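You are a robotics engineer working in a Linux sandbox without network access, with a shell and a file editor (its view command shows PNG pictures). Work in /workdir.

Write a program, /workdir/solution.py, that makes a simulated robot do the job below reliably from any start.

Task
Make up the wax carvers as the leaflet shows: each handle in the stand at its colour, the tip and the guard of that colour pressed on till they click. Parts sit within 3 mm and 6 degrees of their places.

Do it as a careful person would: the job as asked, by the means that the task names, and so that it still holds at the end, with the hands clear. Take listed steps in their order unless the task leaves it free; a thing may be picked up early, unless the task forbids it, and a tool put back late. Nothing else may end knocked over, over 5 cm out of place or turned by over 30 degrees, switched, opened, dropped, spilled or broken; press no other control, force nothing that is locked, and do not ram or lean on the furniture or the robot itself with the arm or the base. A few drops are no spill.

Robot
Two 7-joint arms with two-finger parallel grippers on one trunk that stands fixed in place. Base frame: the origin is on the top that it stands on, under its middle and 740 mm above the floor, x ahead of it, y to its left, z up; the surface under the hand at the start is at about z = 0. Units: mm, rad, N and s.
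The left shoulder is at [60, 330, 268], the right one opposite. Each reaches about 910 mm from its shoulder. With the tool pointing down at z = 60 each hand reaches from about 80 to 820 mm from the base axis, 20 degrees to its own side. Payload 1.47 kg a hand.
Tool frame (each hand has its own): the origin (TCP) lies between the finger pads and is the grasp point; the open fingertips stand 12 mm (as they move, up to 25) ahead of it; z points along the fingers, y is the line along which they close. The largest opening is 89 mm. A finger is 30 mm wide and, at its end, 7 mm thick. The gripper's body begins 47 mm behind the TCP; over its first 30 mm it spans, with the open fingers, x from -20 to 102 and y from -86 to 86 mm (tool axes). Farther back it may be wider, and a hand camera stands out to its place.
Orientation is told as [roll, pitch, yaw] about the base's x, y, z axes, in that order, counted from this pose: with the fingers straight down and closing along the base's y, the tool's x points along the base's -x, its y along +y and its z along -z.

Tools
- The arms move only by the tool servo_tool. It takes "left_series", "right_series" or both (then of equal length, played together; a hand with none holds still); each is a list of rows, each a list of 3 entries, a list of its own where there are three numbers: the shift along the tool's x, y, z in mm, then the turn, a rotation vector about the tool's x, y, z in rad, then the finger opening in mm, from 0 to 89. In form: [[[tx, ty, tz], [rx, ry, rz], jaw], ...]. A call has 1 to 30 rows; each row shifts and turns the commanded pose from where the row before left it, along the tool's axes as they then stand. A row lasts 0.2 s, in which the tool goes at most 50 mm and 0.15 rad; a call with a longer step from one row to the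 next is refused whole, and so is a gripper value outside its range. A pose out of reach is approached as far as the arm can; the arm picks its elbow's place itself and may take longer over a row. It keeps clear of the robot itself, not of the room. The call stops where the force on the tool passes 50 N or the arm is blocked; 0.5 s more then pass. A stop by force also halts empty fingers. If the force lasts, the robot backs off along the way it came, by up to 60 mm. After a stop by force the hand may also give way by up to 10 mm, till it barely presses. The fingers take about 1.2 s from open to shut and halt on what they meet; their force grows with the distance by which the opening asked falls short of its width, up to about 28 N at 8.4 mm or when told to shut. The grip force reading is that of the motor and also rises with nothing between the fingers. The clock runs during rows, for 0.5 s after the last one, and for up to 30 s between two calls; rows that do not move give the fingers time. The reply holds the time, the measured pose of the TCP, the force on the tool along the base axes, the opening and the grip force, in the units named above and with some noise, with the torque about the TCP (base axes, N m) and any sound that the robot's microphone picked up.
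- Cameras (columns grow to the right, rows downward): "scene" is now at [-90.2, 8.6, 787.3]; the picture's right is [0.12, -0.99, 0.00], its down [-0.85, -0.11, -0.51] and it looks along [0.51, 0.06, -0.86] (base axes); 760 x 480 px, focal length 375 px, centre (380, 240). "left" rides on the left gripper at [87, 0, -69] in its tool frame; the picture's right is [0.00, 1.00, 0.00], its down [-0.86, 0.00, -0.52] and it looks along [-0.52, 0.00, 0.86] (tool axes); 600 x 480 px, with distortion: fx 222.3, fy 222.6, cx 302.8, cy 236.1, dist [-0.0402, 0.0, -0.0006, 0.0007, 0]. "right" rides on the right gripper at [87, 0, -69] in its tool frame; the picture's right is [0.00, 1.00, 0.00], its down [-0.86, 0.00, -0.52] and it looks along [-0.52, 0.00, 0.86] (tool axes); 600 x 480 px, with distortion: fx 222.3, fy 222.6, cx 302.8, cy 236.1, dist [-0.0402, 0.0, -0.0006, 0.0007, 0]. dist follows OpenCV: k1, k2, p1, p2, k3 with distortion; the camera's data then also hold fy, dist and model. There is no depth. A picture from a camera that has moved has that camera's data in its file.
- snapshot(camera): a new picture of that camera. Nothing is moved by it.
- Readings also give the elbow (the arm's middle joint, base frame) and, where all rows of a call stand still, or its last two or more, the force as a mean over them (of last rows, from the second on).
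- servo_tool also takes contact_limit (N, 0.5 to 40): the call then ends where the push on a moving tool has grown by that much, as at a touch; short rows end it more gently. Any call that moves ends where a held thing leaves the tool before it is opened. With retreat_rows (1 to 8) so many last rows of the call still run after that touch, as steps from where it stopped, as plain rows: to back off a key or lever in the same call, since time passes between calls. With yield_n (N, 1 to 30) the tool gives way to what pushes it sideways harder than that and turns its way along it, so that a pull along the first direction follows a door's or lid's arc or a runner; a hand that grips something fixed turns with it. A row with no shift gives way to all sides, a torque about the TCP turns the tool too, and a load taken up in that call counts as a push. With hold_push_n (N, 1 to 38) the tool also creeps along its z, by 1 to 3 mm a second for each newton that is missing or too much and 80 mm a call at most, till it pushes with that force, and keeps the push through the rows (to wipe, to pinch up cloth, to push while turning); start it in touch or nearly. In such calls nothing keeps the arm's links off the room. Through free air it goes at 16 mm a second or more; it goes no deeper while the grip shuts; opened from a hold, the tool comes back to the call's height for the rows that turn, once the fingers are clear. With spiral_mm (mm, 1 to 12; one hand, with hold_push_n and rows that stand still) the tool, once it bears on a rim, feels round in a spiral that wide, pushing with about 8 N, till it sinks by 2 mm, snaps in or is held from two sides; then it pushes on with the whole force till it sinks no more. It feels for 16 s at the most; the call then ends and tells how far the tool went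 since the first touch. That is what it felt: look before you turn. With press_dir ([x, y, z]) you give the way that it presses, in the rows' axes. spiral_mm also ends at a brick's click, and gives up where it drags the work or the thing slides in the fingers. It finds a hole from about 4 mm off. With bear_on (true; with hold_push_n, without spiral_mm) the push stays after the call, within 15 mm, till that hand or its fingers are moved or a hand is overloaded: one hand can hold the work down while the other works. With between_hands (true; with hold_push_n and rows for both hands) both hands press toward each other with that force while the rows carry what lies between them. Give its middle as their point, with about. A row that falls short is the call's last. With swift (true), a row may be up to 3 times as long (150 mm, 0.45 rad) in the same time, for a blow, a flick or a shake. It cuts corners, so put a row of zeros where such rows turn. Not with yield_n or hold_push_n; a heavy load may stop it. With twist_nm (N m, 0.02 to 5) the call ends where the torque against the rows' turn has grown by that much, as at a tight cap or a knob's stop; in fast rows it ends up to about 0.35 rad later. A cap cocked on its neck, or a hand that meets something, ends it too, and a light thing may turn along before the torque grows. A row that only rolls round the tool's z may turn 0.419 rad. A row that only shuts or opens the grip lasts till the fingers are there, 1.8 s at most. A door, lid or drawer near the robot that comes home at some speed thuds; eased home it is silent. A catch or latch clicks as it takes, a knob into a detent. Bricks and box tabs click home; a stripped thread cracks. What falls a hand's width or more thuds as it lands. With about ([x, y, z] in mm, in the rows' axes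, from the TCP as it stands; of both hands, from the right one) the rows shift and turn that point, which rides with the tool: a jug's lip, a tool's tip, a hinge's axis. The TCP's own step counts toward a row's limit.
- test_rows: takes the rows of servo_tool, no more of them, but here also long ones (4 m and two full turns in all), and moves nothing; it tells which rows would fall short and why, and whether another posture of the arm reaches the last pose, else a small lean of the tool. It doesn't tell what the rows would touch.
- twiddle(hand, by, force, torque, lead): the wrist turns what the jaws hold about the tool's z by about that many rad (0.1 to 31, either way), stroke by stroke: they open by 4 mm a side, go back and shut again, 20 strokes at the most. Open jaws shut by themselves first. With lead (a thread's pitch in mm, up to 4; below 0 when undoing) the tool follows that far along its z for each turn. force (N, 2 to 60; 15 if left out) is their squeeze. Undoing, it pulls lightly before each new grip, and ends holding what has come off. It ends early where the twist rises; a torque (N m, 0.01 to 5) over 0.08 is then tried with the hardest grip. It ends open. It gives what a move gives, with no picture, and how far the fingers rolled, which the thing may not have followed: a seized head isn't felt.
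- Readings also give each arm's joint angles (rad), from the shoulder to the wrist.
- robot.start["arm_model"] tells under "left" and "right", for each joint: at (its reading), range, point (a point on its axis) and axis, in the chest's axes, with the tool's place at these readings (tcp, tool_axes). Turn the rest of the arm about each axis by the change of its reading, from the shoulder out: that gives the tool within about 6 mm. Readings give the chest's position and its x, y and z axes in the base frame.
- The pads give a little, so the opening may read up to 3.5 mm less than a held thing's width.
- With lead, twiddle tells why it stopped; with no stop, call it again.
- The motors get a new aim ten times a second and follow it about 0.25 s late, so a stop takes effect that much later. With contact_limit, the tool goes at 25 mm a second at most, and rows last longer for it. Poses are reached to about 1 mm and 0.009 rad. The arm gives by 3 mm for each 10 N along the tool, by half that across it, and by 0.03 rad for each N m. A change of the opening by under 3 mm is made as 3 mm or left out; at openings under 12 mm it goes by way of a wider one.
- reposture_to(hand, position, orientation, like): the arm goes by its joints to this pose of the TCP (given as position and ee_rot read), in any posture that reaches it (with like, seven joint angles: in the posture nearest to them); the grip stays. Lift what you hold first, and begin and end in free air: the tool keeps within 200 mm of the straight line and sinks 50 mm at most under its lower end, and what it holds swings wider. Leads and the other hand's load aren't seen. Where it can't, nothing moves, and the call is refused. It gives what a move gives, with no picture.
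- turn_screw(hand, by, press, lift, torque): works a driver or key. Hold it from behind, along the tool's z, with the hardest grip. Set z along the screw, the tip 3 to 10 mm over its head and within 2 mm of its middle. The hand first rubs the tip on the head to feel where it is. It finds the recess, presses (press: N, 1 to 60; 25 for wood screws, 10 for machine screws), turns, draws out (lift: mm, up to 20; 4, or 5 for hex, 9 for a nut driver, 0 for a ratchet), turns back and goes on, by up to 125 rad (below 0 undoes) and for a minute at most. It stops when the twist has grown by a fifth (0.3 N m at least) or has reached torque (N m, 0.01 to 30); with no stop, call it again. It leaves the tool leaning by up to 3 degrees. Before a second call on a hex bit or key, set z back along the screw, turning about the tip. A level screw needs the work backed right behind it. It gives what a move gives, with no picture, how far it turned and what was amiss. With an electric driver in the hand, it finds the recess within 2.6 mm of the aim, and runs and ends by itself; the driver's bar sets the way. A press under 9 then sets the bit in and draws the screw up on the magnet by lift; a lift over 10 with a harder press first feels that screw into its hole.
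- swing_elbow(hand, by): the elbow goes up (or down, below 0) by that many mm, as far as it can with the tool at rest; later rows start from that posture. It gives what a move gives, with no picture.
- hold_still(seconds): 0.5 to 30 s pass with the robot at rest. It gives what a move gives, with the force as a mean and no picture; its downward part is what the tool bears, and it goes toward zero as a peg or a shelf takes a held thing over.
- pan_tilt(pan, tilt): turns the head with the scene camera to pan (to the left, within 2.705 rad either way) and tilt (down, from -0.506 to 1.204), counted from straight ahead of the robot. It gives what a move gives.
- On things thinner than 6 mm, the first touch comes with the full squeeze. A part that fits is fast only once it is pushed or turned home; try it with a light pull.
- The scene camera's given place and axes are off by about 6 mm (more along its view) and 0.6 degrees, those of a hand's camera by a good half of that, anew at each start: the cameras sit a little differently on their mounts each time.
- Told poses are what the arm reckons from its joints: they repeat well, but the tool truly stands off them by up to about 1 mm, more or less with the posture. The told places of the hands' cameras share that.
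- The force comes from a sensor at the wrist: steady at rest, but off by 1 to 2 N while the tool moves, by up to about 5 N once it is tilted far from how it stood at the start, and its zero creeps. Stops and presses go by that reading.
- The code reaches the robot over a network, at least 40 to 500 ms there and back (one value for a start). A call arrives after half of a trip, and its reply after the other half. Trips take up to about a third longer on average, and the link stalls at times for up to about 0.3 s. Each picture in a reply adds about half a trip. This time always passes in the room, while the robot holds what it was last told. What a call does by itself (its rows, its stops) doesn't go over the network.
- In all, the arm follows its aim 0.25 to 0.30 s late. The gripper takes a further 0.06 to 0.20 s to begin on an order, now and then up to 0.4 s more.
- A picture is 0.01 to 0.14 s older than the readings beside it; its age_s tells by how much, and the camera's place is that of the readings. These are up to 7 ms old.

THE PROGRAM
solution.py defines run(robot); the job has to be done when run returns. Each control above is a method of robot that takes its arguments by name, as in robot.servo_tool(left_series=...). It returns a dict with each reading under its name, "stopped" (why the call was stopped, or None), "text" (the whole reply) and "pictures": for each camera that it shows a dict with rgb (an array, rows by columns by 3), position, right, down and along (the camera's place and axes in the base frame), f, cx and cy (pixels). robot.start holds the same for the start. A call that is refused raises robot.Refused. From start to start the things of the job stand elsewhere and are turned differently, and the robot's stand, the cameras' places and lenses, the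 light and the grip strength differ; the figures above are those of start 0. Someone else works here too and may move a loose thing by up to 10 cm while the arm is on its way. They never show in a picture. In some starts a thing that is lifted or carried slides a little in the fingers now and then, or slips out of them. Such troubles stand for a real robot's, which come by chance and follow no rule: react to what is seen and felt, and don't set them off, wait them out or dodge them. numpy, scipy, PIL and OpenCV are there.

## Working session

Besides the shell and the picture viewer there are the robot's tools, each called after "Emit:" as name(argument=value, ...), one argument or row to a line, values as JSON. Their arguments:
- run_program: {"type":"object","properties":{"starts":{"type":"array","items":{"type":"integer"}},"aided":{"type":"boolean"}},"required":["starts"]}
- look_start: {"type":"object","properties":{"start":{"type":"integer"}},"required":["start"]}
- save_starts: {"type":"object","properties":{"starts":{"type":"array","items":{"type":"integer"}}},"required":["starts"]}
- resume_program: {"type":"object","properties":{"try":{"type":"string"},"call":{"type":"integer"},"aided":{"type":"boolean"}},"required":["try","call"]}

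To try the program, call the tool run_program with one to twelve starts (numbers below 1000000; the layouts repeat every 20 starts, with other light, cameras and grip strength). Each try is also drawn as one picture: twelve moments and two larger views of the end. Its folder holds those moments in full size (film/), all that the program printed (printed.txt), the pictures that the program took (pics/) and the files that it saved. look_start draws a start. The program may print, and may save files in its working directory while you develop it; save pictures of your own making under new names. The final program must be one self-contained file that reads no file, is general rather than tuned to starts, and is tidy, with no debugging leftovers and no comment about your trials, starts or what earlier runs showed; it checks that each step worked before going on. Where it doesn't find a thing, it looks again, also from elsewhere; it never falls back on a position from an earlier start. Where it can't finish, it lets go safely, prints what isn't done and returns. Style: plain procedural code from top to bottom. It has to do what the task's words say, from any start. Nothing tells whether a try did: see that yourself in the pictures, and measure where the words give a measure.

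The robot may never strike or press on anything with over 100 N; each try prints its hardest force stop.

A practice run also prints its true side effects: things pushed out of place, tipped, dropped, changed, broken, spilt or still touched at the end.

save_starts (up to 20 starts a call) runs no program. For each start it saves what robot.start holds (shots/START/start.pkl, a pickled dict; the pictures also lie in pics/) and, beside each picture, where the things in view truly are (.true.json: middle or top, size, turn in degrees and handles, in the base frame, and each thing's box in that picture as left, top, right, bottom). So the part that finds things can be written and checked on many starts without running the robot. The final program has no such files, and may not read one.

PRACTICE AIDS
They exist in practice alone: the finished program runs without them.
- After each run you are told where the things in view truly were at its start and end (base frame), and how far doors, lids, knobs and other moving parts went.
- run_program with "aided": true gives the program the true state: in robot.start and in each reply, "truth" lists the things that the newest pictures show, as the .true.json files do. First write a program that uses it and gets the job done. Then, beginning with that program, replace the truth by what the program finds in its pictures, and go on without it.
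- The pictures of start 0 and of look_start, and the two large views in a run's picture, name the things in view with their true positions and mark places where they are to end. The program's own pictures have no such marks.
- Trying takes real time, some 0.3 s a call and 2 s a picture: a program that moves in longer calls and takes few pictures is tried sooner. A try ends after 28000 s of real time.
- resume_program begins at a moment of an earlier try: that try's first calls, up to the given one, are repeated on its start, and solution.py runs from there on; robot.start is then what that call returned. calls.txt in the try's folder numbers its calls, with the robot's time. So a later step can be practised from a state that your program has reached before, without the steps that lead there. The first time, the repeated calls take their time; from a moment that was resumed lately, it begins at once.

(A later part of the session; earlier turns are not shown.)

```bash
cd /workdir; python3 -c "
import json
for s in range(20):
    d=json.load(open(f'shots/{s}/pics/000_scene.true.json'))
    print('---',s)
    for t in d['things']:
        print('  ',t['name'],t['centre'],t['size'],t['yaw'],t['tilt'],t['foot_top_z'])
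" | head -400
python3 -c "
from PIL import Image
for k in range(5):
    im=Image.new('RGB',(1520,960))
    for i in range(4):
        im.paste(Image.open(f'shots/{k*4+i}/pics/000_scene.png'),((i%2)*760,(i//2)*480))
    im.save(f'pics/m{k}.png')
"
```

```text
--- 0
   needle carver handle [220.0, 273.0, 23.0] [13.0, 13.0, 97.0] -104.0 90 [16.0, 29.0]
   spoon carver handle [245.0, 378.0, 23.0] [13.0, 13.0, 97.0] -104.0 90 [16.0, 29.0]
   ball carver handle [211.0, 238.0, 23.0] [13.0, 13.0, 97.0] -104.0 90 [16.0, 29.0]
   hook carver handle [237.0, 344.0, 23.0] [13.0, 13.0, 97.0] -104.0 90 [16.0, 29.0]
   loop carver handle [228.0, 308.0, 23.0] [13.0, 13.0, 97.0] -104.0 90 [16.0, 29.0]
   needle tip [288.0, -245.0, 36.0] [10.0, 10.0, 54.0] -93.0 0 [9.0, 63.0]
   tip guard [423.0, -148.0, 8.0] [16.0, 16.0, 63.0] 97.0 90 [0.0, 16.0]
   spoon tip [284.0, -325.0, 36.0] [10.0, 10.0, 54.0] -93.0 0 [9.0, 63.0]
   tip guard [406.0, -303.0, 8.0] [16.0, 16.0, 63.0] 120.0 90 [0.0, 16.0]
   ball tip [292.0, -165.0, 34.0] [10.0, 10.0, 50.0] -93.0 0 [9.0, 59.0]
   tip guard [432.0, -267.0, 8.0] [16.0, 16.0, 63.0] 91.0 90 [0.0, 16.0]
   hook tip [286.0, -285.0, 36.0] [10.0, 10.0, 54.0] -93.0 0 [9.0, 63.0]
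   tip guard [454.0, -361.0, 8.0] [16.0, 16.0, 63.0] -80.0 90 [0.0, 16.0]
   loop tip [290.0, -205.0, 36.0] [10.0, 10.0, 54.0] -93.0 0 [9.0, 63.0]
   tip guard [396.0, -102.0, 8.0] [16.0, 16.0, 63.0] -112.0 90 [0.0, 16.0]
   carver set leaflet [567.0, -2.0, 133.0] [420.0, 193.0, 265.0] -91.0 0 [0.0, 265.0]
--- 1
   needle carver handle [376.0, 218.0, 23.0] [13.0, 13.0, 97.0] -62.0 90 [16.0, 29.0]
   spoon carver handle [325.0, 313.0, 23.0] [13.0, 13.0, 97.0] -62.0 90 [16.0, 29.0]
   ball carver handle [393.0, 186.0, 23.0] [13.0, 13.0, 97.0] -62.0 90 [16.0, 29.0]
   hook carver handle [341.0, 282.0, 23.0] [13.0, 13.0, 97.0] -62.0 90 [16.0, 29.0]
   loop carver handle [359.0, 249.0, 23.0] [13.0, 13.0, 97.0] -62.0 90 [16.0, 29.0]
   needle tip [203.0, -198.0, 36.0] [10.0, 10.0, 54.0] -86.0 0 [9.0, 63.0]
   tip guard [301.0, -238.0, 16.0] [16.0, 16.0, 63.0] -156.0 107 [-4.0, 36.0]
   spoon tip [209.0, -278.0, 36.0] [10.0, 10.0, 54.0] -86.0 0 [9.0, 63.0]
   tip guard [241.0, -308.0, 8.0] [16.0, 16.0, 63.0] 173.0 90 [-2.0, 18.0]
   ball tip [198.0, -118.0, 34.0] [10.0, 10.0, 50.0] -86.0 0 [9.0, 59.0]
   tip guard [263.0, -271.0, 8.0] [16.0, 16.0, 63.0] -3.0 90 [-2.0, 18.0]
   hook tip [206.0, -238.0, 36.0] [10.0, 10.0, 54.0] -86.0 0 [9.0, 63.0]
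   tip guard [324.0, -360.0, 8.0] [16.0, 16.0, 63.0] -35.0 89 [-3.0, 18.0]
   loop tip [201.0, -158.0, 36.0] [10.0, 10.0, 54.0] -86.0 0 [9.0, 63.0]
   tip guard [480.0, -205.0, 8.0] [16.0, 16.0, 63.0] -92.0 90 [-2.0, 18.0]
   guard board [317.0, -276.0, 14.0] [200.0, 40.0, 28.0] -117.0 0 [0.0, 28.0]
--- 2
   needle carver handle [317.0, 328.0, 23.0] [13.0, 13.0, 97.0] -89.0 90 [16.0, 29.0]
   spoon carver handle [315.0, 436.0, 23.0] [13.0, 13.0, 97.0] -89.0 90 [16.0, 29.0]
   ball carver handle [318.0, 292.0, 23.0] [13.0, 13.0, 97.0] -89.0 90 [16.0, 29.0]
   hook carver handle [316.0, 401.0, 23.0] [13.0, 13.0, 97.0] -89.0 90 [16.0, 29.0]
   loop carver handle [316.0, 364.0, 23.0] [13.0, 13.0, 97.0] -89.0 90 [16.0, 29.0]
   needle tip [231.0, -186.0, 36.0] [10.0, 10.0, 54.0] -58.0 0 [9.0, 63.0]
   tip guard [442.0, -78.0, 8.0] [16.0, 16.0, 63.0] 111.0 89 [-3.0, 18.0]
   spoon tip [273.0, -254.0, 36.0] [10.0, 10.0, 54.0] -58.0 0 [9.0, 63.0]
   tip guard [480.0, -281.0, 8.0] [16.0, 16.0, 63.0] 19.0 90 [0.0, 16.0]
   ball tip [189.0, -119.0, 34.0] [10.0, 10.0, 50.0] -58.0 0 [9.0, 59.0]
   tip guard [478.0, -205.0, 8.0] [16.0, 16.0, 63.0] -80.0 90 [0.0, 16.0]
   hook tip [252.0, -220.0, 36.0] [10.0, 10.0, 54.0] -58.0 0 [9.0, 63.0]
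   tip guard [462.0, -320.0, 8.0] [16.0, 16.0, 63.0] 140.0 90 [0.0, 16.0]
   loop tip [210.0, -153.0, 36.0] [10.0, 10.0, 54.0] -58.0 0 [9.0, 63.0]
   tip guard [500.0, -174.0, 8.0] [16.0, 16.0, 63.0] 106.0 90 [0.0, 16.0]
   carver set leaflet [571.0, 81.0, 133.0] [420.0, 193.0, 265.0] -91.0 0 [0.0, 265.0]
--- 3
   needle carver handle [324.0, 260.0, 23.0] [13.0, 13.0, 97.0] -61.0 90 [16.0, 29.0]
   spoon carver handle [271.0, 354.0, 23.0] [13.0, 13.0, 97.0] -61.0 90 [16.0, 29.0]
   ball carver handle [341.0, 229.0, 23.0] [13.0, 13.0, 97.0] -61.0 90 [16.0, 29.0]
   hook carver handle [288.0, 324.0, 23.0] [13.0, 13.0, 97.0] -61.0 90 [16.0, 29.0]
   loop carver handle [306.0, 292.0, 23.0] [13.0, 13.0, 97.0] -61.0 90 [16.0, 29.0]
   needle tip [231.0, -350.0, 36.0] [10.0, 10.0, 54.0] -116.0 0 [9.0, 63.0]
   tip guard [406.0, -167.0, 8.0] [16.0, 16.0, 63.0] 42.0 90 [0.0, 16.0]
   spoon tip [195.0, -422.0, 36.0] [10.0, 10.0, 54.0] -116.0 0 [9.0, 63.0]
   tip guard [411.0, -338.0, 8.0] [16.0, 16.0, 63.0] 61.0 90 [0.0, 16.0]
   ball tip [267.0, -278.0, 34.0] [10.0, 10.0, 50.0] -116.0 0 [9.0, 59.0]
   tip guard [372.0, -269.0, 20.0] [16.0, 16.0, 63.0] -12.0 90 [12.0, 28.0]
   hook tip [213.0, -386.0, 36.0] [10.0, 10.0, 54.0] -116.0 0 [9.0, 63.0]
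   tip guard [371.0, -386.0, 8.0] [16.0, 16.0, 63.0] -87.0 90 [0.0, 16.0]
   loop tip [249.0, -314.0, 36.0] [10.0, 10.0, 54.0] -116.0 0 [9.0, 63.0]
   tip guard [472.0, -150.0, 8.0] [16.0, 16.0, 63.0] -103.0 90 [0.0, 16.0]
   guard board [355.0, -291.0, 14.0] [200.0, 40.0, 28.0] -103.0 0 [0.0, 28.0]
--- 4
   needle carver handle [301.0, 290.0, 23.0] [13.0, 13.0, 97.0] -60.0 90 [16.0, 29.0]
   spoon carver handle [247.0, 383.0, 23.0] [13.0, 13.0, 97.0] -60.0 90 [16.0, 29.0]
   ball carver handle [319.0, 259.0, 23.0] [13.0, 13.0, 97.0] -60.0 90 [16.0, 29.0]
   hook carver handle [264.0, 353.0, 23.0] [13.0, 13.0, 97.0] -60.0 90 [16.0, 29.0]
   loop carver handle [283.0, 321.0, 23.0] [13.0, 13.0, 97.0] -60.0 90 [16.0, 29.0]
   needle tip [262.0, -316.0, 36.0] [10.0, 10.0, 54.0] -108.0 0 [9.0, 63.0]
   tip guard [496.0, -245.0, 8.0] [16.0, 16.0, 63.0] -42.0 90 [0.0, 16.0]
   spoon tip [237.0, -392.0, 36.0] [10.0, 10.0, 54.0] -108.0 0 [9.0, 63.0]
   tip guard [452.0, -274.0, 8.0] [16.0, 16.0, 63.0] 19.0 90 [-2.0, 18.0]
   ball tip [286.0, -240.0, 34.0] [10.0, 10.0, 50.0] -108.0 0 [9.0, 59.0]
   tip guard [395.0, -285.0, 44.0] [16.0, 16.0, 63.0] -84.0 0 [12.0, 75.0]
   hook tip [249.0, -354.0, 36.0] [10.0, 10.0, 54.0] -108.0 0 [9.0, 63.0]
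   tip guard [467.0, -380.0, 8.0] [16.0, 16.0, 63.0] 163.0 90 [0.0, 16.0]
   loop tip [274.0, -278.0, 36.0] [10.0, 10.0, 54.0] -108.0 0 [9.0, 63.0]
   tip guard [472.0, -201.0, 8.0] [16.0, 16.0, 63.0] 160.0 90 [0.0, 16.0]
   guard board [395.0, -285.0, 14.0] [200.0, 40.0, 28.0] -84.0 0 [0.0, 28.0]
--- 5
   needle carver handle [281.0, 248.0, 23.0] [13.0, 13.0, 97.0] -83.0 90 [16.0, 29.0]
   spoon carver handle [268.0, 355.0, 23.0] [13.0, 13.0, 97.0] -83.0 90 [16.0, 29.0]
   ball carver handle [285.0, 212.0, 23.0] [13.0, 13.0, 97.0] -83.0 90 [16.0, 29.0]
   hook carver handle [272.0, 320.0, 23.0] [13.0, 13.0, 97.0] -83.0 90 [16.0, 29.0]
   loop carver handle [276.0, 284.0, 23.0] [13.0, 13.0, 97.0] -83.0 90 [16.0, 29.0]
   needle tip [113.0, -157.0, 36.0] [10.0, 10.0, 54.0] -66.0 0 [9.0, 63.0]
   tip guard [309.0, -90.0, 8.0] [16.0, 16.0, 63.0] -65.0 89 [-3.0, 18.0]
   spoon tip [145.0, -231.0, 36.0] [10.0, 10.0, 54.0] -66.0 0 [9.0, 63.0]
   tip guard [401.0, -239.0, 8.0] [16.0, 16.0, 63.0] 65.0 90 [0.0, 16.0]
   ball tip [81.0, -84.0, 34.0] [10.0, 10.0, 50.0] -66.0 0 [9.0, 59.0]
   tip guard [204.0, -170.0, 8.0] [16.0, 16.0, 63.0] 11.0 90 [-3.0, 19.0]
   hook tip [129.0, -194.0, 36.0] [10.0, 10.0, 54.0] -66.0 0 [9.0, 63.0]
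   tip guard [390.0, -297.0, 8.0] [16.0, 16.0, 63.0] 137.0 90 [0.0, 16.0]
   loop tip [97.0, -121.0, 36.0] [10.0, 10.0, 54.0] -66.0 0 [9.0, 63.0]
   tip guard [254.0, -104.0, 44.0] [16.0, 16.0, 63.0] -78.0 0 [12.0, 75.0]
   carver set leaflet [504.0, 115.0, 133.0] [420.0, 193.0, 265.0] -89.0 0 [0.0, 265.0]
--- 6
   needle carver handle [205.0, 221.0, 23.0] [13.0, 13.0, 97.0] -113.0 90 [16.0, 29.0]
   spoon carver handle [248.0, 320.0, 23.0] [13.0, 13.0, 97.0] -113.0 90 [16.0, 29.0]
   ball carver handle [191.0, 188.0, 23.0] [13.0, 13.0, 97.0] -113.0 90 [16.0, 29.0]
   hook carver handle [234.0, 288.0, 23.0] [13.0, 13.0, 97.0] -113.0 90 [16.0, 29.0]
   loop carver handle [219.0, 254.0, 23.0] [13.0, 13.0, 97.0] -113.0 90 [16.0, 29.0]
   needle tip [159.0, -284.0, 36.0] [10.0, 10.0, 54.0] -92.0 0 [9.0, 63.0]
   tip guard [307.0, -190.0, 8.0] [16.0, 16.0, 63.0] 111.0 90 [0.0, 16.0]
   spoon tip [156.0, -364.0, 36.0] [10.0, 10.0, 54.0] -92.0 0 [9.0, 63.0]
   tip guard [344.0, -307.0, 8.0] [16.0, 16.0, 63.0] 33.0 90 [0.0, 16.0]
   ball tip [161.0, -204.0, 34.0] [10.0, 10.0, 50.0] -92.0 0 [9.0, 59.0]
   tip guard [186.0, -318.0, 8.0] [16.0, 16.0, 63.0] -3.0 90 [-2.0, 18.0]
   hook tip [157.0, -324.0, 36.0] [10.0, 10.0, 54.0] -92.0 0 [9.0, 63.0]
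   tip guard [286.0, -396.0, 8.0] [16.0, 16.0, 63.0] -23.0 89 [-3.0, 18.0]
   loop tip [160.0, -244.0, 36.0] [10.0, 10.0, 54.0] -92.0 0 [9.0, 63.0]
   tip guard [279.0, -109.0, 8.0] [16.0, 16.0, 63.0] -159.0 90 [0.0, 16.0]
   carver set leaflet [462.0, -9.0, 133.0] [420.0, 193.0, 265.0] -93.0 0 [0.0, 265.0]
--- 7
   needle carver handle [261.0, 346.0, 23.0] [13.0, 13.0, 97.0] -65.0 90 [16.0, 29.0]
   spoon carver handle [214.0, 444.0, 23.0] [13.0, 13.0, 97.0] -65.0 90 [16.0, 29.0]
   ball carver handle [276.0, 314.0, 23.0] [13.0, 13.0, 97.0] -65.0 90 [16.0, 29.0]
   hook carver handle [229.0, 412.0, 23.0] [13.0, 13.0, 97.0] -65.0 90 [16.0, 29.0]
   loop carver handle [245.0, 379.0, 23.0] [13.0, 13.0, 97.0] -65.0 90 [16.0, 29.0]
   needle tip [246.0, -227.0, 36.0] [10.0, 10.0, 54.0] -127.0 0 [9.0, 63.0]
   tip guard [466.0, -135.0, 8.0] [16.0, 16.0, 63.0] -35.0 90 [0.0, 16.0]
   spoon tip [199.0, -292.0, 36.0] [10.0, 10.0, 54.0] -127.0 0 [9.0, 63.0]
   tip guard [387.0, -235.0, 44.0] [16.0, 16.0, 63.0] -88.0 0 [12.0, 75.0]
   ball tip [294.0, -163.0, 34.0] [10.0, 10.0, 50.0] -127.0 0 [9.0, 59.0]
   tip guard [447.0, -171.0, 8.0] [16.0, 16.0, 63.0] -74.0 90 [-2.0, 18.0]
   hook tip [223.0, -259.0, 36.0] [10.0, 10.0, 54.0] -127.0 0 [9.0, 63.0]
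   tip guard [443.0, -322.0, 8.0] [16.0, 16.0, 63.0] 80.0 90 [0.0, 16.0]
   loop tip [270.0, -195.0, 36.0] [10.0, 10.0, 54.0] -127.0 0 [9.0, 63.0]
   tip guard [463.0, -58.0, 8.0] [16.0, 16.0, 63.0] -53.0 90 [0.0, 16.0]
   guard board [385.0, -195.0, 14.0] [200.0, 40.0, 28.0] -88.0 0 [0.0, 28.0]
--- 8
   needle carver handle [275.0, 367.0, 23.0] [13.0, 13.0, 97.0] -102.0 90 [16.0, 29.0]
   spoon carver handle [298.0, 472.0, 23.0] [13.0, 13.0, 97.0] -102.0 90 [16.0, 29.0]
   ball carver handle [267.0, 332.0, 23.0] [13.0, 13.0, 97.0] -102.0 90 [16.0, 29.0]
   hook carver handle [291.0, 438.0, 23.0] [13.0, 13.0, 97.0] -102.0 90 [16.0, 29.0]
   loop carver handle [283.0, 402.0, 23.0] [13.0, 13.0, 97.0] -102.0 90 [16.0, 29.0]
   tip guard [277.0, -99.0, 20.0] [16.0, 16.0, 63.0] -166.0 90 [12.0, 28.0]
   tip guard [382.0, -184.0, 8.0] [16.0, 16.0, 63.0] -28.0 90 [0.0, 16.0]
   tip guard [355.0, -128.0, 8.0] [16.0, 16.0, 63.0] -100.0 90 [0.0, 16.0]
   tip guard [299.0, -289.0, 8.0] [16.0, 16.0, 63.0] -112.0 90 [0.0, 16.0]
   tip guard [307.0, -48.0, 15.0] [16.0, 16.0, 63.0] -53.0 76 [-3.0, 33.0]
   carver set leaflet [506.0, 249.0, 133.0] [420.0, 193.0, 265.0] -92.0 0 [0.0, 265.0]
   handle rest [277.0, 404.0, 11.0] [190.0, 70.0, 22.0] -102.0 0 [0.0, 23.0]
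   guard board [261.0, -140.0, 14.0] [200.0, 40.0, 28.0] -95.0 0 [0.0, 28.0]
--- 9
   needle carver handle [306.0, 172.0, 23.0] [13.0, 13.0, 97.0] -95.0 90 [16.0, 29.0]
   spoon carver handle [315.0, 279.0, 23.0] [13.0, 13.0, 97.0] -95.0 90 [16.0, 29.0]
   ball carver handle [302.0, 136.0, 23.0] [13.0, 13.0, 97.0] -95.0 90 [16.0, 29.0]
   hook carver handle [312.0, 244.0, 23.0] [13.0, 13.0, 97.0] -95.0 90 [16.0, 29.0]
   loop carver handle [309.0, 207.0, 23.0] [13.0, 13.0, 97.0] -95.0 90 [16.0, 29.0]
   needle tip [152.0, -255.0, 36.0] [10.0, 10.0, 54.0] -85.0 0 [9.0, 63.0]
   tip guard [381.0, -236.0, 8.0] [16.0, 16.0, 63.0] 127.0 90 [0.0, 16.0]
   tip guard [389.0, -312.0, 8.0] [16.0, 16.0, 63.0] 126.0 90 [0.0, 16.0]
   ball tip [145.0, -175.0, 34.0] [10.0, 10.0, 50.0] -85.0 0 [9.0, 59.0]
   tip guard [260.0, -284.0, 20.0] [16.0, 16.0, 63.0] 9.0 90 [12.0, 28.0]
   hook tip [156.0, -295.0, 36.0] [10.0, 10.0, 54.0] -85.0 0 [9.0, 63.0]
   tip guard [319.0, -423.0, 8.0] [16.0, 16.0, 63.0] -58.0 90 [0.0, 16.0]
   loop tip [149.0, -215.0, 36.0] [10.0, 10.0, 54.0] -85.0 0 [9.0, 63.0]
   tip guard [359.0, -152.0, 8.0] [16.0, 16.0, 63.0] -97.0 90 [0.0, 16.0]
   carver set leaflet [503.0, 80.0, 133.0] [420.0, 193.0, 265.0] -85.0 0 [0.0, 265.0]
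   handle rest [303.0, 208.0, 11.0] [190.0, 70.0, 22.0] -95.0 0 [0.0, 23.0]
--- 10
   needle carver handle [401.0, 325.0, 23.0] [13.0, 13.0, 97.0] -65.0 90 [16.0, 29.0]
   spoon carver handle [355.0, 423.0, 23.0] [13.0, 13.0, 97.0] -65.0 90 [16.0, 29.0]
   ball carver handle [417.0, 293.0, 23.0] [13.0, 13.0, 97.0] -65.0 90 [16.0, 29.0]
   hook carver handle [370.0, 391.0, 23.0] [13.0, 13.0, 97.0] -65.0 90 [16.0, 29.0]
   loop carver handle [386.0, 358.0, 23.0] [13.0, 13.0, 97.0] -65.0 90 [16.0, 29.0]
   needle tip [231.0, -214.0, 36.0] [10.0, 10.0, 54.0] -54.0 0 [9.0, 63.0]
   tip guard [495.0, -187.0, 8.0] [16.0, 16.0, 63.0] -23.0 90 [0.0, 16.0]
   spoon tip [279.0, -278.0, 36.0] [10.0, 10.0, 54.0] -54.0 0 [9.0, 63.0]
   tip guard [346.0, -188.0, 8.0] [16.0, 16.0, 63.0] -156.0 90 [-2.0, 18.0]
   ball tip [184.0, -149.0, 34.0] [10.0, 10.0, 50.0] -54.0 0 [9.0, 59.0]
   tip guard [475.0, -229.0, 8.0] [16.0, 16.0, 63.0] -123.0 90 [0.0, 16.0]
   hook tip [255.0, -246.0, 36.0] [10.0, 10.0, 54.0] -54.0 0 [9.0, 63.0]
   tip guard [457.0, -343.0, 8.0] [16.0, 16.0, 63.0] 14.0 90 [0.0, 16.0]
   loop tip [208.0, -182.0, 36.0] [10.0, 10.0, 54.0] -54.0 0 [9.0, 63.0]
   tip guard [477.0, -151.0, 8.0] [16.0, 16.0, 63.0] -15.0 90 [0.0, 16.0]
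   handle rest [381.0, 356.0, 11.0] [190.0, 70.0, 22.0] -65.0 0 [0.0, 23.0]
--- 11
   needle carver handle [374.0, 262.0, 23.0] [13.0, 13.0, 97.0] -95.0 90 [16.0, 29.0]
   spoon carver handle [384.0, 369.0, 23.0] [13.0, 13.0, 97.0] -95.0 90 [16.0, 29.0]
   ball carver handle [370.0, 226.0, 23.0] [13.0, 13.0, 97.0] -95.0 90 [16.0, 29.0]
   hook carver handle [380.0, 334.0, 23.0] [13.0, 13.0, 97.0] -95.0 90 [16.0, 29.0]
   loop carver handle [377.0, 298.0, 23.0] [13.0, 13.0, 97.0] -95.0 90 [16.0, 29.0]
   needle tip [200.0, -263.0, 36.0] [10.0, 10.0, 54.0] -72.0 0 [9.0, 63.0]
   tip guard [452.0, -156.0, 8.0] [16.0, 16.0, 63.0] -69.0 90 [0.0, 16.0]
   spoon tip [224.0, -340.0, 36.0] [10.0, 10.0, 54.0] -72.0 0 [9.0, 63.0]
   tip guard [402.0, -265.0, 8.0] [16.0, 16.0, 63.0] 66.0 89 [-3.0, 18.0]
   ball tip [175.0, -187.0, 34.0] [10.0, 10.0, 50.0] -72.0 0 [9.0, 59.0]
   tip guard [463.0, -210.0, 8.0] [16.0, 16.0, 63.0] 28.0 90 [0.0, 16.0]
   hook tip [212.0, -301.0, 36.0] [10.0, 10.0, 54.0] -72.0 0 [9.0, 63.0]
   tip guard [463.0, -350.0, 8.0] [16.0, 16.0, 63.0] 133.0 90 [0.0, 16.0]
   loop tip [188.0, -225.0, 36.0] [10.0, 10.0, 54.0] -72.0 0 [9.0, 63.0]
   tip guard [427.0, -89.0, 8.0] [16.0, 16.0, 63.0] 0.0 90 [0.0, 16.0]
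   carver set leaflet [582.0, 161.0, 133.0] [420.0, 193.0, 265.0] -99.0 0 [0.0, 265.0]
--- 12
   needle carver handle [257.0, 300.0, 23.0] [13.0, 13.0, 97.0] -57.0 90 [16.0, 29.0]
   spoon carver handle [197.0, 390.0, 23.0] [13.0, 13.0, 97.0] -57.0 90 [16.0, 29.0]
   ball carver handle [277.0, 270.0, 23.0] [13.0, 13.0, 97.0] -57.0 90 [16.0, 29.0]
   hook carver handle [217.0, 361.0, 23.0] [13.0, 13.0, 97.0] -57.0 90 [16.0, 29.0]
   loop carver handle [237.0, 330.0, 23.0] [13.0, 13.0, 97.0] -57.0 90 [16.0, 29.0]
   needle tip [238.0, -143.0, 36.0] [10.0, 10.0, 54.0] -66.0 0 [9.0, 63.0]
   tip guard [423.0, -217.0, 8.0] [16.0, 16.0, 63.0] 62.0 90 [0.0, 16.0]
   spoon tip [271.0, -216.0, 36.0] [10.0, 10.0, 54.0] -66.0 0 [9.0, 63.0]
   tip guard [376.0, -319.0, 44.0] [16.0, 16.0, 63.0] -78.0 0 [12.0, 75.0]
   ball tip [205.0, -70.0, 34.0] [10.0, 10.0, 50.0] -66.0 0 [9.0, 59.0]
   tip guard [426.0, -261.0, 8.0] [16.0, 16.0, 63.0] -50.0 90 [-2.0, 18.0]
   hook tip [254.0, -179.0, 36.0] [10.0, 10.0, 54.0] -66.0 0 [9.0, 63.0]
   tip guard [424.0, -335.0, 8.0] [16.0, 16.0, 63.0] 30.0 89 [-3.0, 18.0]
   loop tip [221.0, -106.0, 36.0] [10.0, 10.0, 54.0] -66.0 0 [9.0, 63.0]
   tip guard [405.0, -58.0, 8.0] [16.0, 16.0, 63.0] 64.0 90 [0.0, 16.0]
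   carver set leaflet [578.0, 146.0, 133.0] [420.0, 193.0, 265.0] -79.0 0 [0.0, 265.0]
--- 13
   needle carver handle [377.0, 248.0, 23.0] [13.0, 13.0, 97.0] -119.0 90 [16.0, 29.0]
   spoon carver handle [429.0, 343.0, 23.0] [13.0, 13.0, 97.0] -119.0 90 [16.0, 29.0]
   ball carver handle [360.0, 217.0, 23.0] [13.0, 13.0, 97.0] -119.0 90 [16.0, 29.0]
   hook carver handle [412.0, 312.0, 23.0] [13.0, 13.0, 97.0] -119.0 90 [16.0, 29.0]
   loop carver handle [394.0, 280.0, 23.0] [13.0, 13.0, 97.0] -119.0 90 [16.0, 29.0]
   needle tip [257.0, -275.0, 36.0] [10.0, 10.0, 54.0] -128.0 0 [9.0, 63.0]
   tip guard [392.0, -199.0, 20.0] [16.0, 16.0, 63.0] 144.0 89 [9.0, 30.0]
   spoon tip [208.0, -338.0, 36.0] [10.0, 10.0, 54.0] -128.0 0 [9.0, 63.0]
   tip guard [495.0, -222.0, 8.0] [16.0, 16.0, 63.0] 54.0 90 [0.0, 16.0]
   ball tip [306.0, -211.0, 34.0] [10.0, 10.0, 50.0] -128.0 0 [9.0, 59.0]
   tip guard [404.0, -289.0, 19.0] [16.0, 16.0, 63.0] -96.0 90 [9.0, 30.0]
   hook tip [233.0, -306.0, 36.0] [10.0, 10.0, 54.0] -128.0 0 [9.0, 63.0]
   tip guard [455.0, -303.0, 15.0] [16.0, 16.0, 63.0] 74.0 104 [-3.0, 33.0]
   loop tip [282.0, -243.0, 36.0] [10.0, 10.0, 54.0] -128.0 0 [9.0, 63.0]
   tip guard [486.0, -36.0, 8.0] [16.0, 16.0, 63.0] 25.0 90 [0.0, 16.0]
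   carver set leaflet [613.0, 112.0, 133.0] [420.0, 193.0, 265.0] -89.0 0 [0.0, 265.0]
--- 14
   needle carver handle [277.0, 305.0, 23.0] [13.0, 13.0, 97.0] -98.0 90 [16.0, 29.0]
   spoon carver handle [293.0, 412.0, 23.0] [13.0, 13.0, 97.0] -98.0 90 [16.0, 29.0]
   ball carver handle [272.0, 269.0, 23.0] [13.0, 13.0, 97.0] -98.0 90 [16.0, 29.0]
   hook carver handle [288.0, 377.0, 23.0] [13.0, 13.0, 97.0] -98.0 90 [16.0, 29.0]
   loop carver handle [283.0, 340.0, 23.0] [13.0, 13.0, 97.0] -98.0 90 [16.0, 29.0]
   needle tip [244.0, -186.0, 36.0] [10.0, 10.0, 54.0] -75.0 0 [9.0, 63.0]
   tip guard [431.0, -166.0, 8.0] [16.0, 16.0, 63.0] 163.0 90 [-2.0, 18.0]
   spoon tip [265.0, -263.0, 36.0] [10.0, 10.0, 54.0] -75.0 0 [9.0, 63.0]
   tip guard [491.0, -213.0, 8.0] [16.0, 16.0, 63.0] -48.0 90 [-2.0, 18.0]
   ball tip [223.0, -109.0, 34.0] [10.0, 10.0, 50.0] -75.0 0 [9.0, 59.0]
   tip guard [378.0, -238.0, 20.0] [16.0, 16.0, 63.0] -126.0 89 [9.0, 30.0]
   hook tip [254.0, -225.0, 36.0] [10.0, 10.0, 54.0] -75.0 0 [9.0, 63.0]
   tip guard [467.0, -347.0, 8.0] [16.0, 16.0, 63.0] 8.0 90 [0.0, 16.0]
   loop tip [234.0, -147.0, 36.0] [10.0, 10.0, 54.0] -75.0 0 [9.0, 63.0]
   tip guard [466.0, -177.0, 8.0] [16.0, 16.0, 63.0] -167.0 89 [-3.0, 18.0]
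   carver set leaflet [603.0, 50.0, 133.0] [420.0, 193.0, 265.0] -91.0 0 [0.0, 265.0]
--- 15
   needle carver handle [343.0, 293.0, 23.0] [13.0, 13.0, 97.0] -82.0 90 [16.0, 29.0]
   spoon carver handle [328.0, 400.0, 23.0] [13.0, 13.0, 97.0] -82.0 90 [16.0, 29.0]
   ball carver handle [348.0, 257.0, 23.0] [13.0, 13.0, 97.0] -82.0 90 [16.0, 29.0]
   hook carver handle [333.0, 365.0, 23.0] [13.0, 13.0, 97.0] -82.0 90 [16.0, 29.0]
   loop carver handle [338.0, 328.0, 23.0] [13.0, 13.0, 97.0] -82.0 90 [16.0, 29.0]
   needle tip [215.0, -264.0, 36.0] [10.0, 10.0, 54.0] -86.0 0 [9.0, 63.0]
   tip guard [383.0, -134.0, 8.0] [16.0, 16.0, 63.0] 64.0 90 [-3.0, 19.0]
   spoon tip [221.0, -344.0, 36.0] [10.0, 10.0, 54.0] -86.0 0 [9.0, 63.0]
   tip guard [470.0, -238.0, 8.0] [16.0, 16.0, 63.0] -16.0 90 [0.0, 16.0]
   ball tip [210.0, -184.0, 34.0] [10.0, 10.0, 50.0] -86.0 0 [9.0, 59.0]
   tip guard [311.0, -240.0, 8.0] [16.0, 16.0, 63.0] 135.0 90 [-2.0, 18.0]
   hook tip [218.0, -304.0, 36.0] [10.0, 10.0, 54.0] -86.0 0 [9.0, 63.0]
   tip guard [492.0, -315.0, 8.0] [16.0, 16.0, 63.0] 55.0 90 [0.0, 16.0]
   loop tip [213.0, -224.0, 36.0] [10.0, 10.0, 54.0] -86.0 0 [9.0, 63.0]
   tip guard [428.0, -106.0, 8.0] [16.0, 16.0, 63.0] -39.0 90 [-2.0, 18.0]
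   carver set leaflet [609.0, 107.0, 133.0] [420.0, 193.0, 265.0] -88.0 0 [0.0, 265.0]
--- 16
   needle carver handle [282.0, 191.0, 23.0] [13.0, 13.0, 97.0] -57.0 90 [16.0, 29.0]
   spoon carver handle [223.0, 282.0, 23.0] [13.0, 13.0, 97.0] -57.0 90 [16.0, 29.0]
   ball carver handle [302.0, 161.0, 23.0] [13.0, 13.0, 97.0] -57.0 90 [16.0, 29.0]
   hook carver handle [243.0, 253.0, 23.0] [13.0, 13.0, 97.0] -57.0 90 [16.0, 29.0]
   loop carver handle [263.0, 222.0, 23.0] [13.0, 13.0, 97.0] -57.0 90 [16.0, 29.0]
   needle tip [194.0, -362.0, 36.0] [10.0, 10.0, 54.0] -87.0 0 [9.0, 63.0]
   tip guard [266.0, -86.0, 8.0] [16.0, 16.0, 63.0] 96.0 90 [-2.0, 18.0]
   spoon tip [198.0, -442.0, 36.0] [10.0, 10.0, 54.0] -87.0 0 [9.0, 63.0]
   tip guard [361.0, -383.0, 8.0] [16.0, 16.0, 63.0] 84.0 90 [0.0, 16.0]
   ball tip [190.0, -282.0, 34.0] [10.0, 10.0, 50.0] -87.0 0 [9.0, 59.0]
   tip guard [240.0, -172.0, 8.0] [16.0, 16.0, 63.0] -168.0 89 [-3.0, 18.0]
   hook tip [196.0, -402.0, 36.0] [10.0, 10.0, 54.0] -87.0 0 [9.0, 63.0]
   tip guard [265.0, -279.0, 44.0] [16.0, 16.0, 63.0] -103.0 0 [12.0, 75.0]
   loop tip [192.0, -322.0, 36.0] [10.0, 10.0, 54.0] -87.0 0 [9.0, 63.0]
   tip guard [350.0, -141.0, 8.0] [16.0, 16.0, 63.0] 8.0 90 [-2.0, 18.0]
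   carver set leaflet [493.0, -50.0, 133.0] [420.0, 193.0, 265.0] -93.0 0 [0.0, 265.0]
--- 17
   needle carver handle [305.0, 314.0, 23.0] [13.0, 13.0, 97.0] -104.0 90 [16.0, 29.0]
   spoon carver handle [331.0, 418.0, 23.0] [13.0, 13.0, 97.0] -104.0 90 [16.0, 29.0]
   ball carver handle [296.0, 279.0, 23.0] [13.0, 13.0, 97.0] -104.0 90 [16.0, 29.0]
   hook carver handle [322.0, 384.0, 23.0] [13.0, 13.0, 97.0] -104.0 90 [16.0, 29.0]
   loop carver handle [313.0, 349.0, 23.0] [13.0, 13.0, 97.0] -104.0 90 [16.0, 29.0]
   needle tip [189.0, -195.0, 36.0] [10.0, 10.0, 54.0] -58.0 0 [9.0, 63.0]
   tip guard [481.0, -191.0, 8.0] [16.0, 16.0, 63.0] 145.0 90 [0.0, 16.0]
   spoon tip [231.0, -263.0, 36.0] [10.0, 10.0, 54.0] -58.0 0 [9.0, 63.0]
   tip guard [468.0, -249.0, 8.0] [16.0, 16.0, 63.0] 61.0 90 [0.0, 16.0]
   ball tip [147.0, -127.0, 34.0] [10.0, 10.0, 50.0] -58.0 0 [9.0, 59.0]
   tip guard [444.0, -242.0, 8.0] [16.0, 16.0, 63.0] -31.0 89 [-3.0, 18.0]
   hook tip [210.0, -229.0, 36.0] [10.0, 10.0, 54.0] -58.0 0 [9.0, 63.0]
   tip guard [432.0, -350.0, 8.0] [16.0, 16.0, 63.0] -23.0 90 [-2.0, 18.0]
   loop tip [168.0, -161.0, 36.0] [10.0, 10.0, 54.0] -58.0 0 [9.0, 63.0]
   tip guard [463.0, -94.0, 8.0] [16.0, 16.0, 63.0] 113.0 89 [-3.0, 18.0]
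   guard board [392.0, -237.0, 14.0] [200.0, 40.0, 28.0] -84.0 0 [0.0, 28.0]
--- 18
   needle carver handle [307.0, 325.0, 23.0] [13.0, 13.0, 97.0] -87.0 90 [16.0, 29.0]
   spoon carver handle [302.0, 433.0, 23.0] [13.0, 13.0, 97.0] -87.0 90 [16.0, 29.0]
   ball carver handle [309.0, 289.0, 23.0] [13.0, 13.0, 97.0] -87.0 90 [16.0, 29.0]
   hook carver handle [304.0, 398.0, 23.0] [13.0, 13.0, 97.0] -87.0 90 [16.0, 29.0]
   loop carver handle [306.0, 361.0, 23.0] [13.0, 13.0, 97.0] -87.0 90 [16.0, 29.0]
   needle tip [131.0, -141.0, 36.0] [10.0, 10.0, 54.0] -64.0 0 [9.0, 63.0]
   tip guard [349.0, -107.0, 8.0] [16.0, 16.0, 63.0] -64.0 90 [0.0, 16.0]
   spoon tip [166.0, -213.0, 36.0] [10.0, 10.0, 54.0] -64.0 0 [9.0, 63.0]
   tip guard [311.0, -327.0, 14.0] [16.0, 16.0, 63.0] -34.0 103 [0.0, 29.0]
   tip guard [237.0, -237.0, 8.0] [16.0, 16.0, 63.0] -171.0 90 [-2.0, 18.0]
   hook tip [148.0, -177.0, 36.0] [10.0, 10.0, 54.0] -64.0 0 [9.0, 63.0]
   tip guard [227.0, -362.0, 8.0] [16.0, 16.0, 63.0] 177.0 90 [-2.0, 18.0]
   tip guard [289.0, -92.0, 8.0] [16.0, 16.0, 63.0] 150.0 90 [0.0, 16.0]
   carver set leaflet [501.0, 34.0, 133.0] [420.0, 193.0, 265.0] -89.0 0 [0.0, 265.0]
   handle rest [300.0, 361.0, 11.0] [190.0, 70.0, 22.0] -87.0 0 [0.0, 23.0]
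   guard board [276.0, -267.0, 14.0] [200.0, 40.0, 28.0] -97.0 0 [0.0, 28.0]
--- 19
   needle carver handle [378.0, 209.0, 23.0] [13.0, 13.0, 97.0] -102.0 90 [16.0, 29.0]
   spoon carver handle [400.0, 314.0, 23.0] [13.0, 13.0, 97.0] -102.0 90 [16.0, 29.0]
   ball carver handle [371.0, 173.0, 23.0] [13.0, 13.0, 97.0] -102.0 90 [16.0, 29.0]
   hook carver handle [393.0, 280.0, 23.0] [13.0, 13.0, 97.0] -102.0 90 [16.0, 29.0]
   loop carver handle [386.0, 244.0, 23.0] [13.0, 13.0, 97.0] -102.0 90 [16.0, 29.0]
   needle tip [188.0, -353.0, 36.0] [10.0, 10.0, 54.0] -102.0 0 [9.0, 63.0]
   tip guard [474.0, -226.0, 8.0] [16.0, 16.0, 63.0] -101.0 90 [0.0, 16.0]
   spoon tip [171.0, -431.0, 36.0] [10.0, 10.0, 54.0] -102.0 0 [9.0, 63.0]
   tip guard [317.0, -382.0, 44.0] [16.0, 16.0, 63.0] -70.0 0 [12.0, 75.0]
   ball tip [205.0, -275.0, 34.0] [10.0, 10.0, 50.0] -102.0 0 [9.0, 59.0]
   tip guard [303.0, -345.0, 44.0] [16.0, 16.0, 63.0] -70.0 0 [12.0, 75.0]
   hook tip [180.0, -392.0, 36.0] [10.0, 10.0, 54.0] -102.0 0 [9.0, 63.0]
   tip guard [394.0, -438.0, 8.0] [16.0, 16.0, 63.0] -158.0 89 [-3.0, 18.0]
   loop tip [197.0, -314.0, 36.0] [10.0, 10.0, 54.0] -102.0 0 [9.0, 63.0]
   tip guard [469.0, -271.0, 8.0] [16.0, 16.0, 63.0] -145.0 90 [0.0, 16.0]
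   mould frame [270.0, -735.0, 5.0] [150.0, 94.0, 10.0] -90.0 0 [0.0, 10.0]
```

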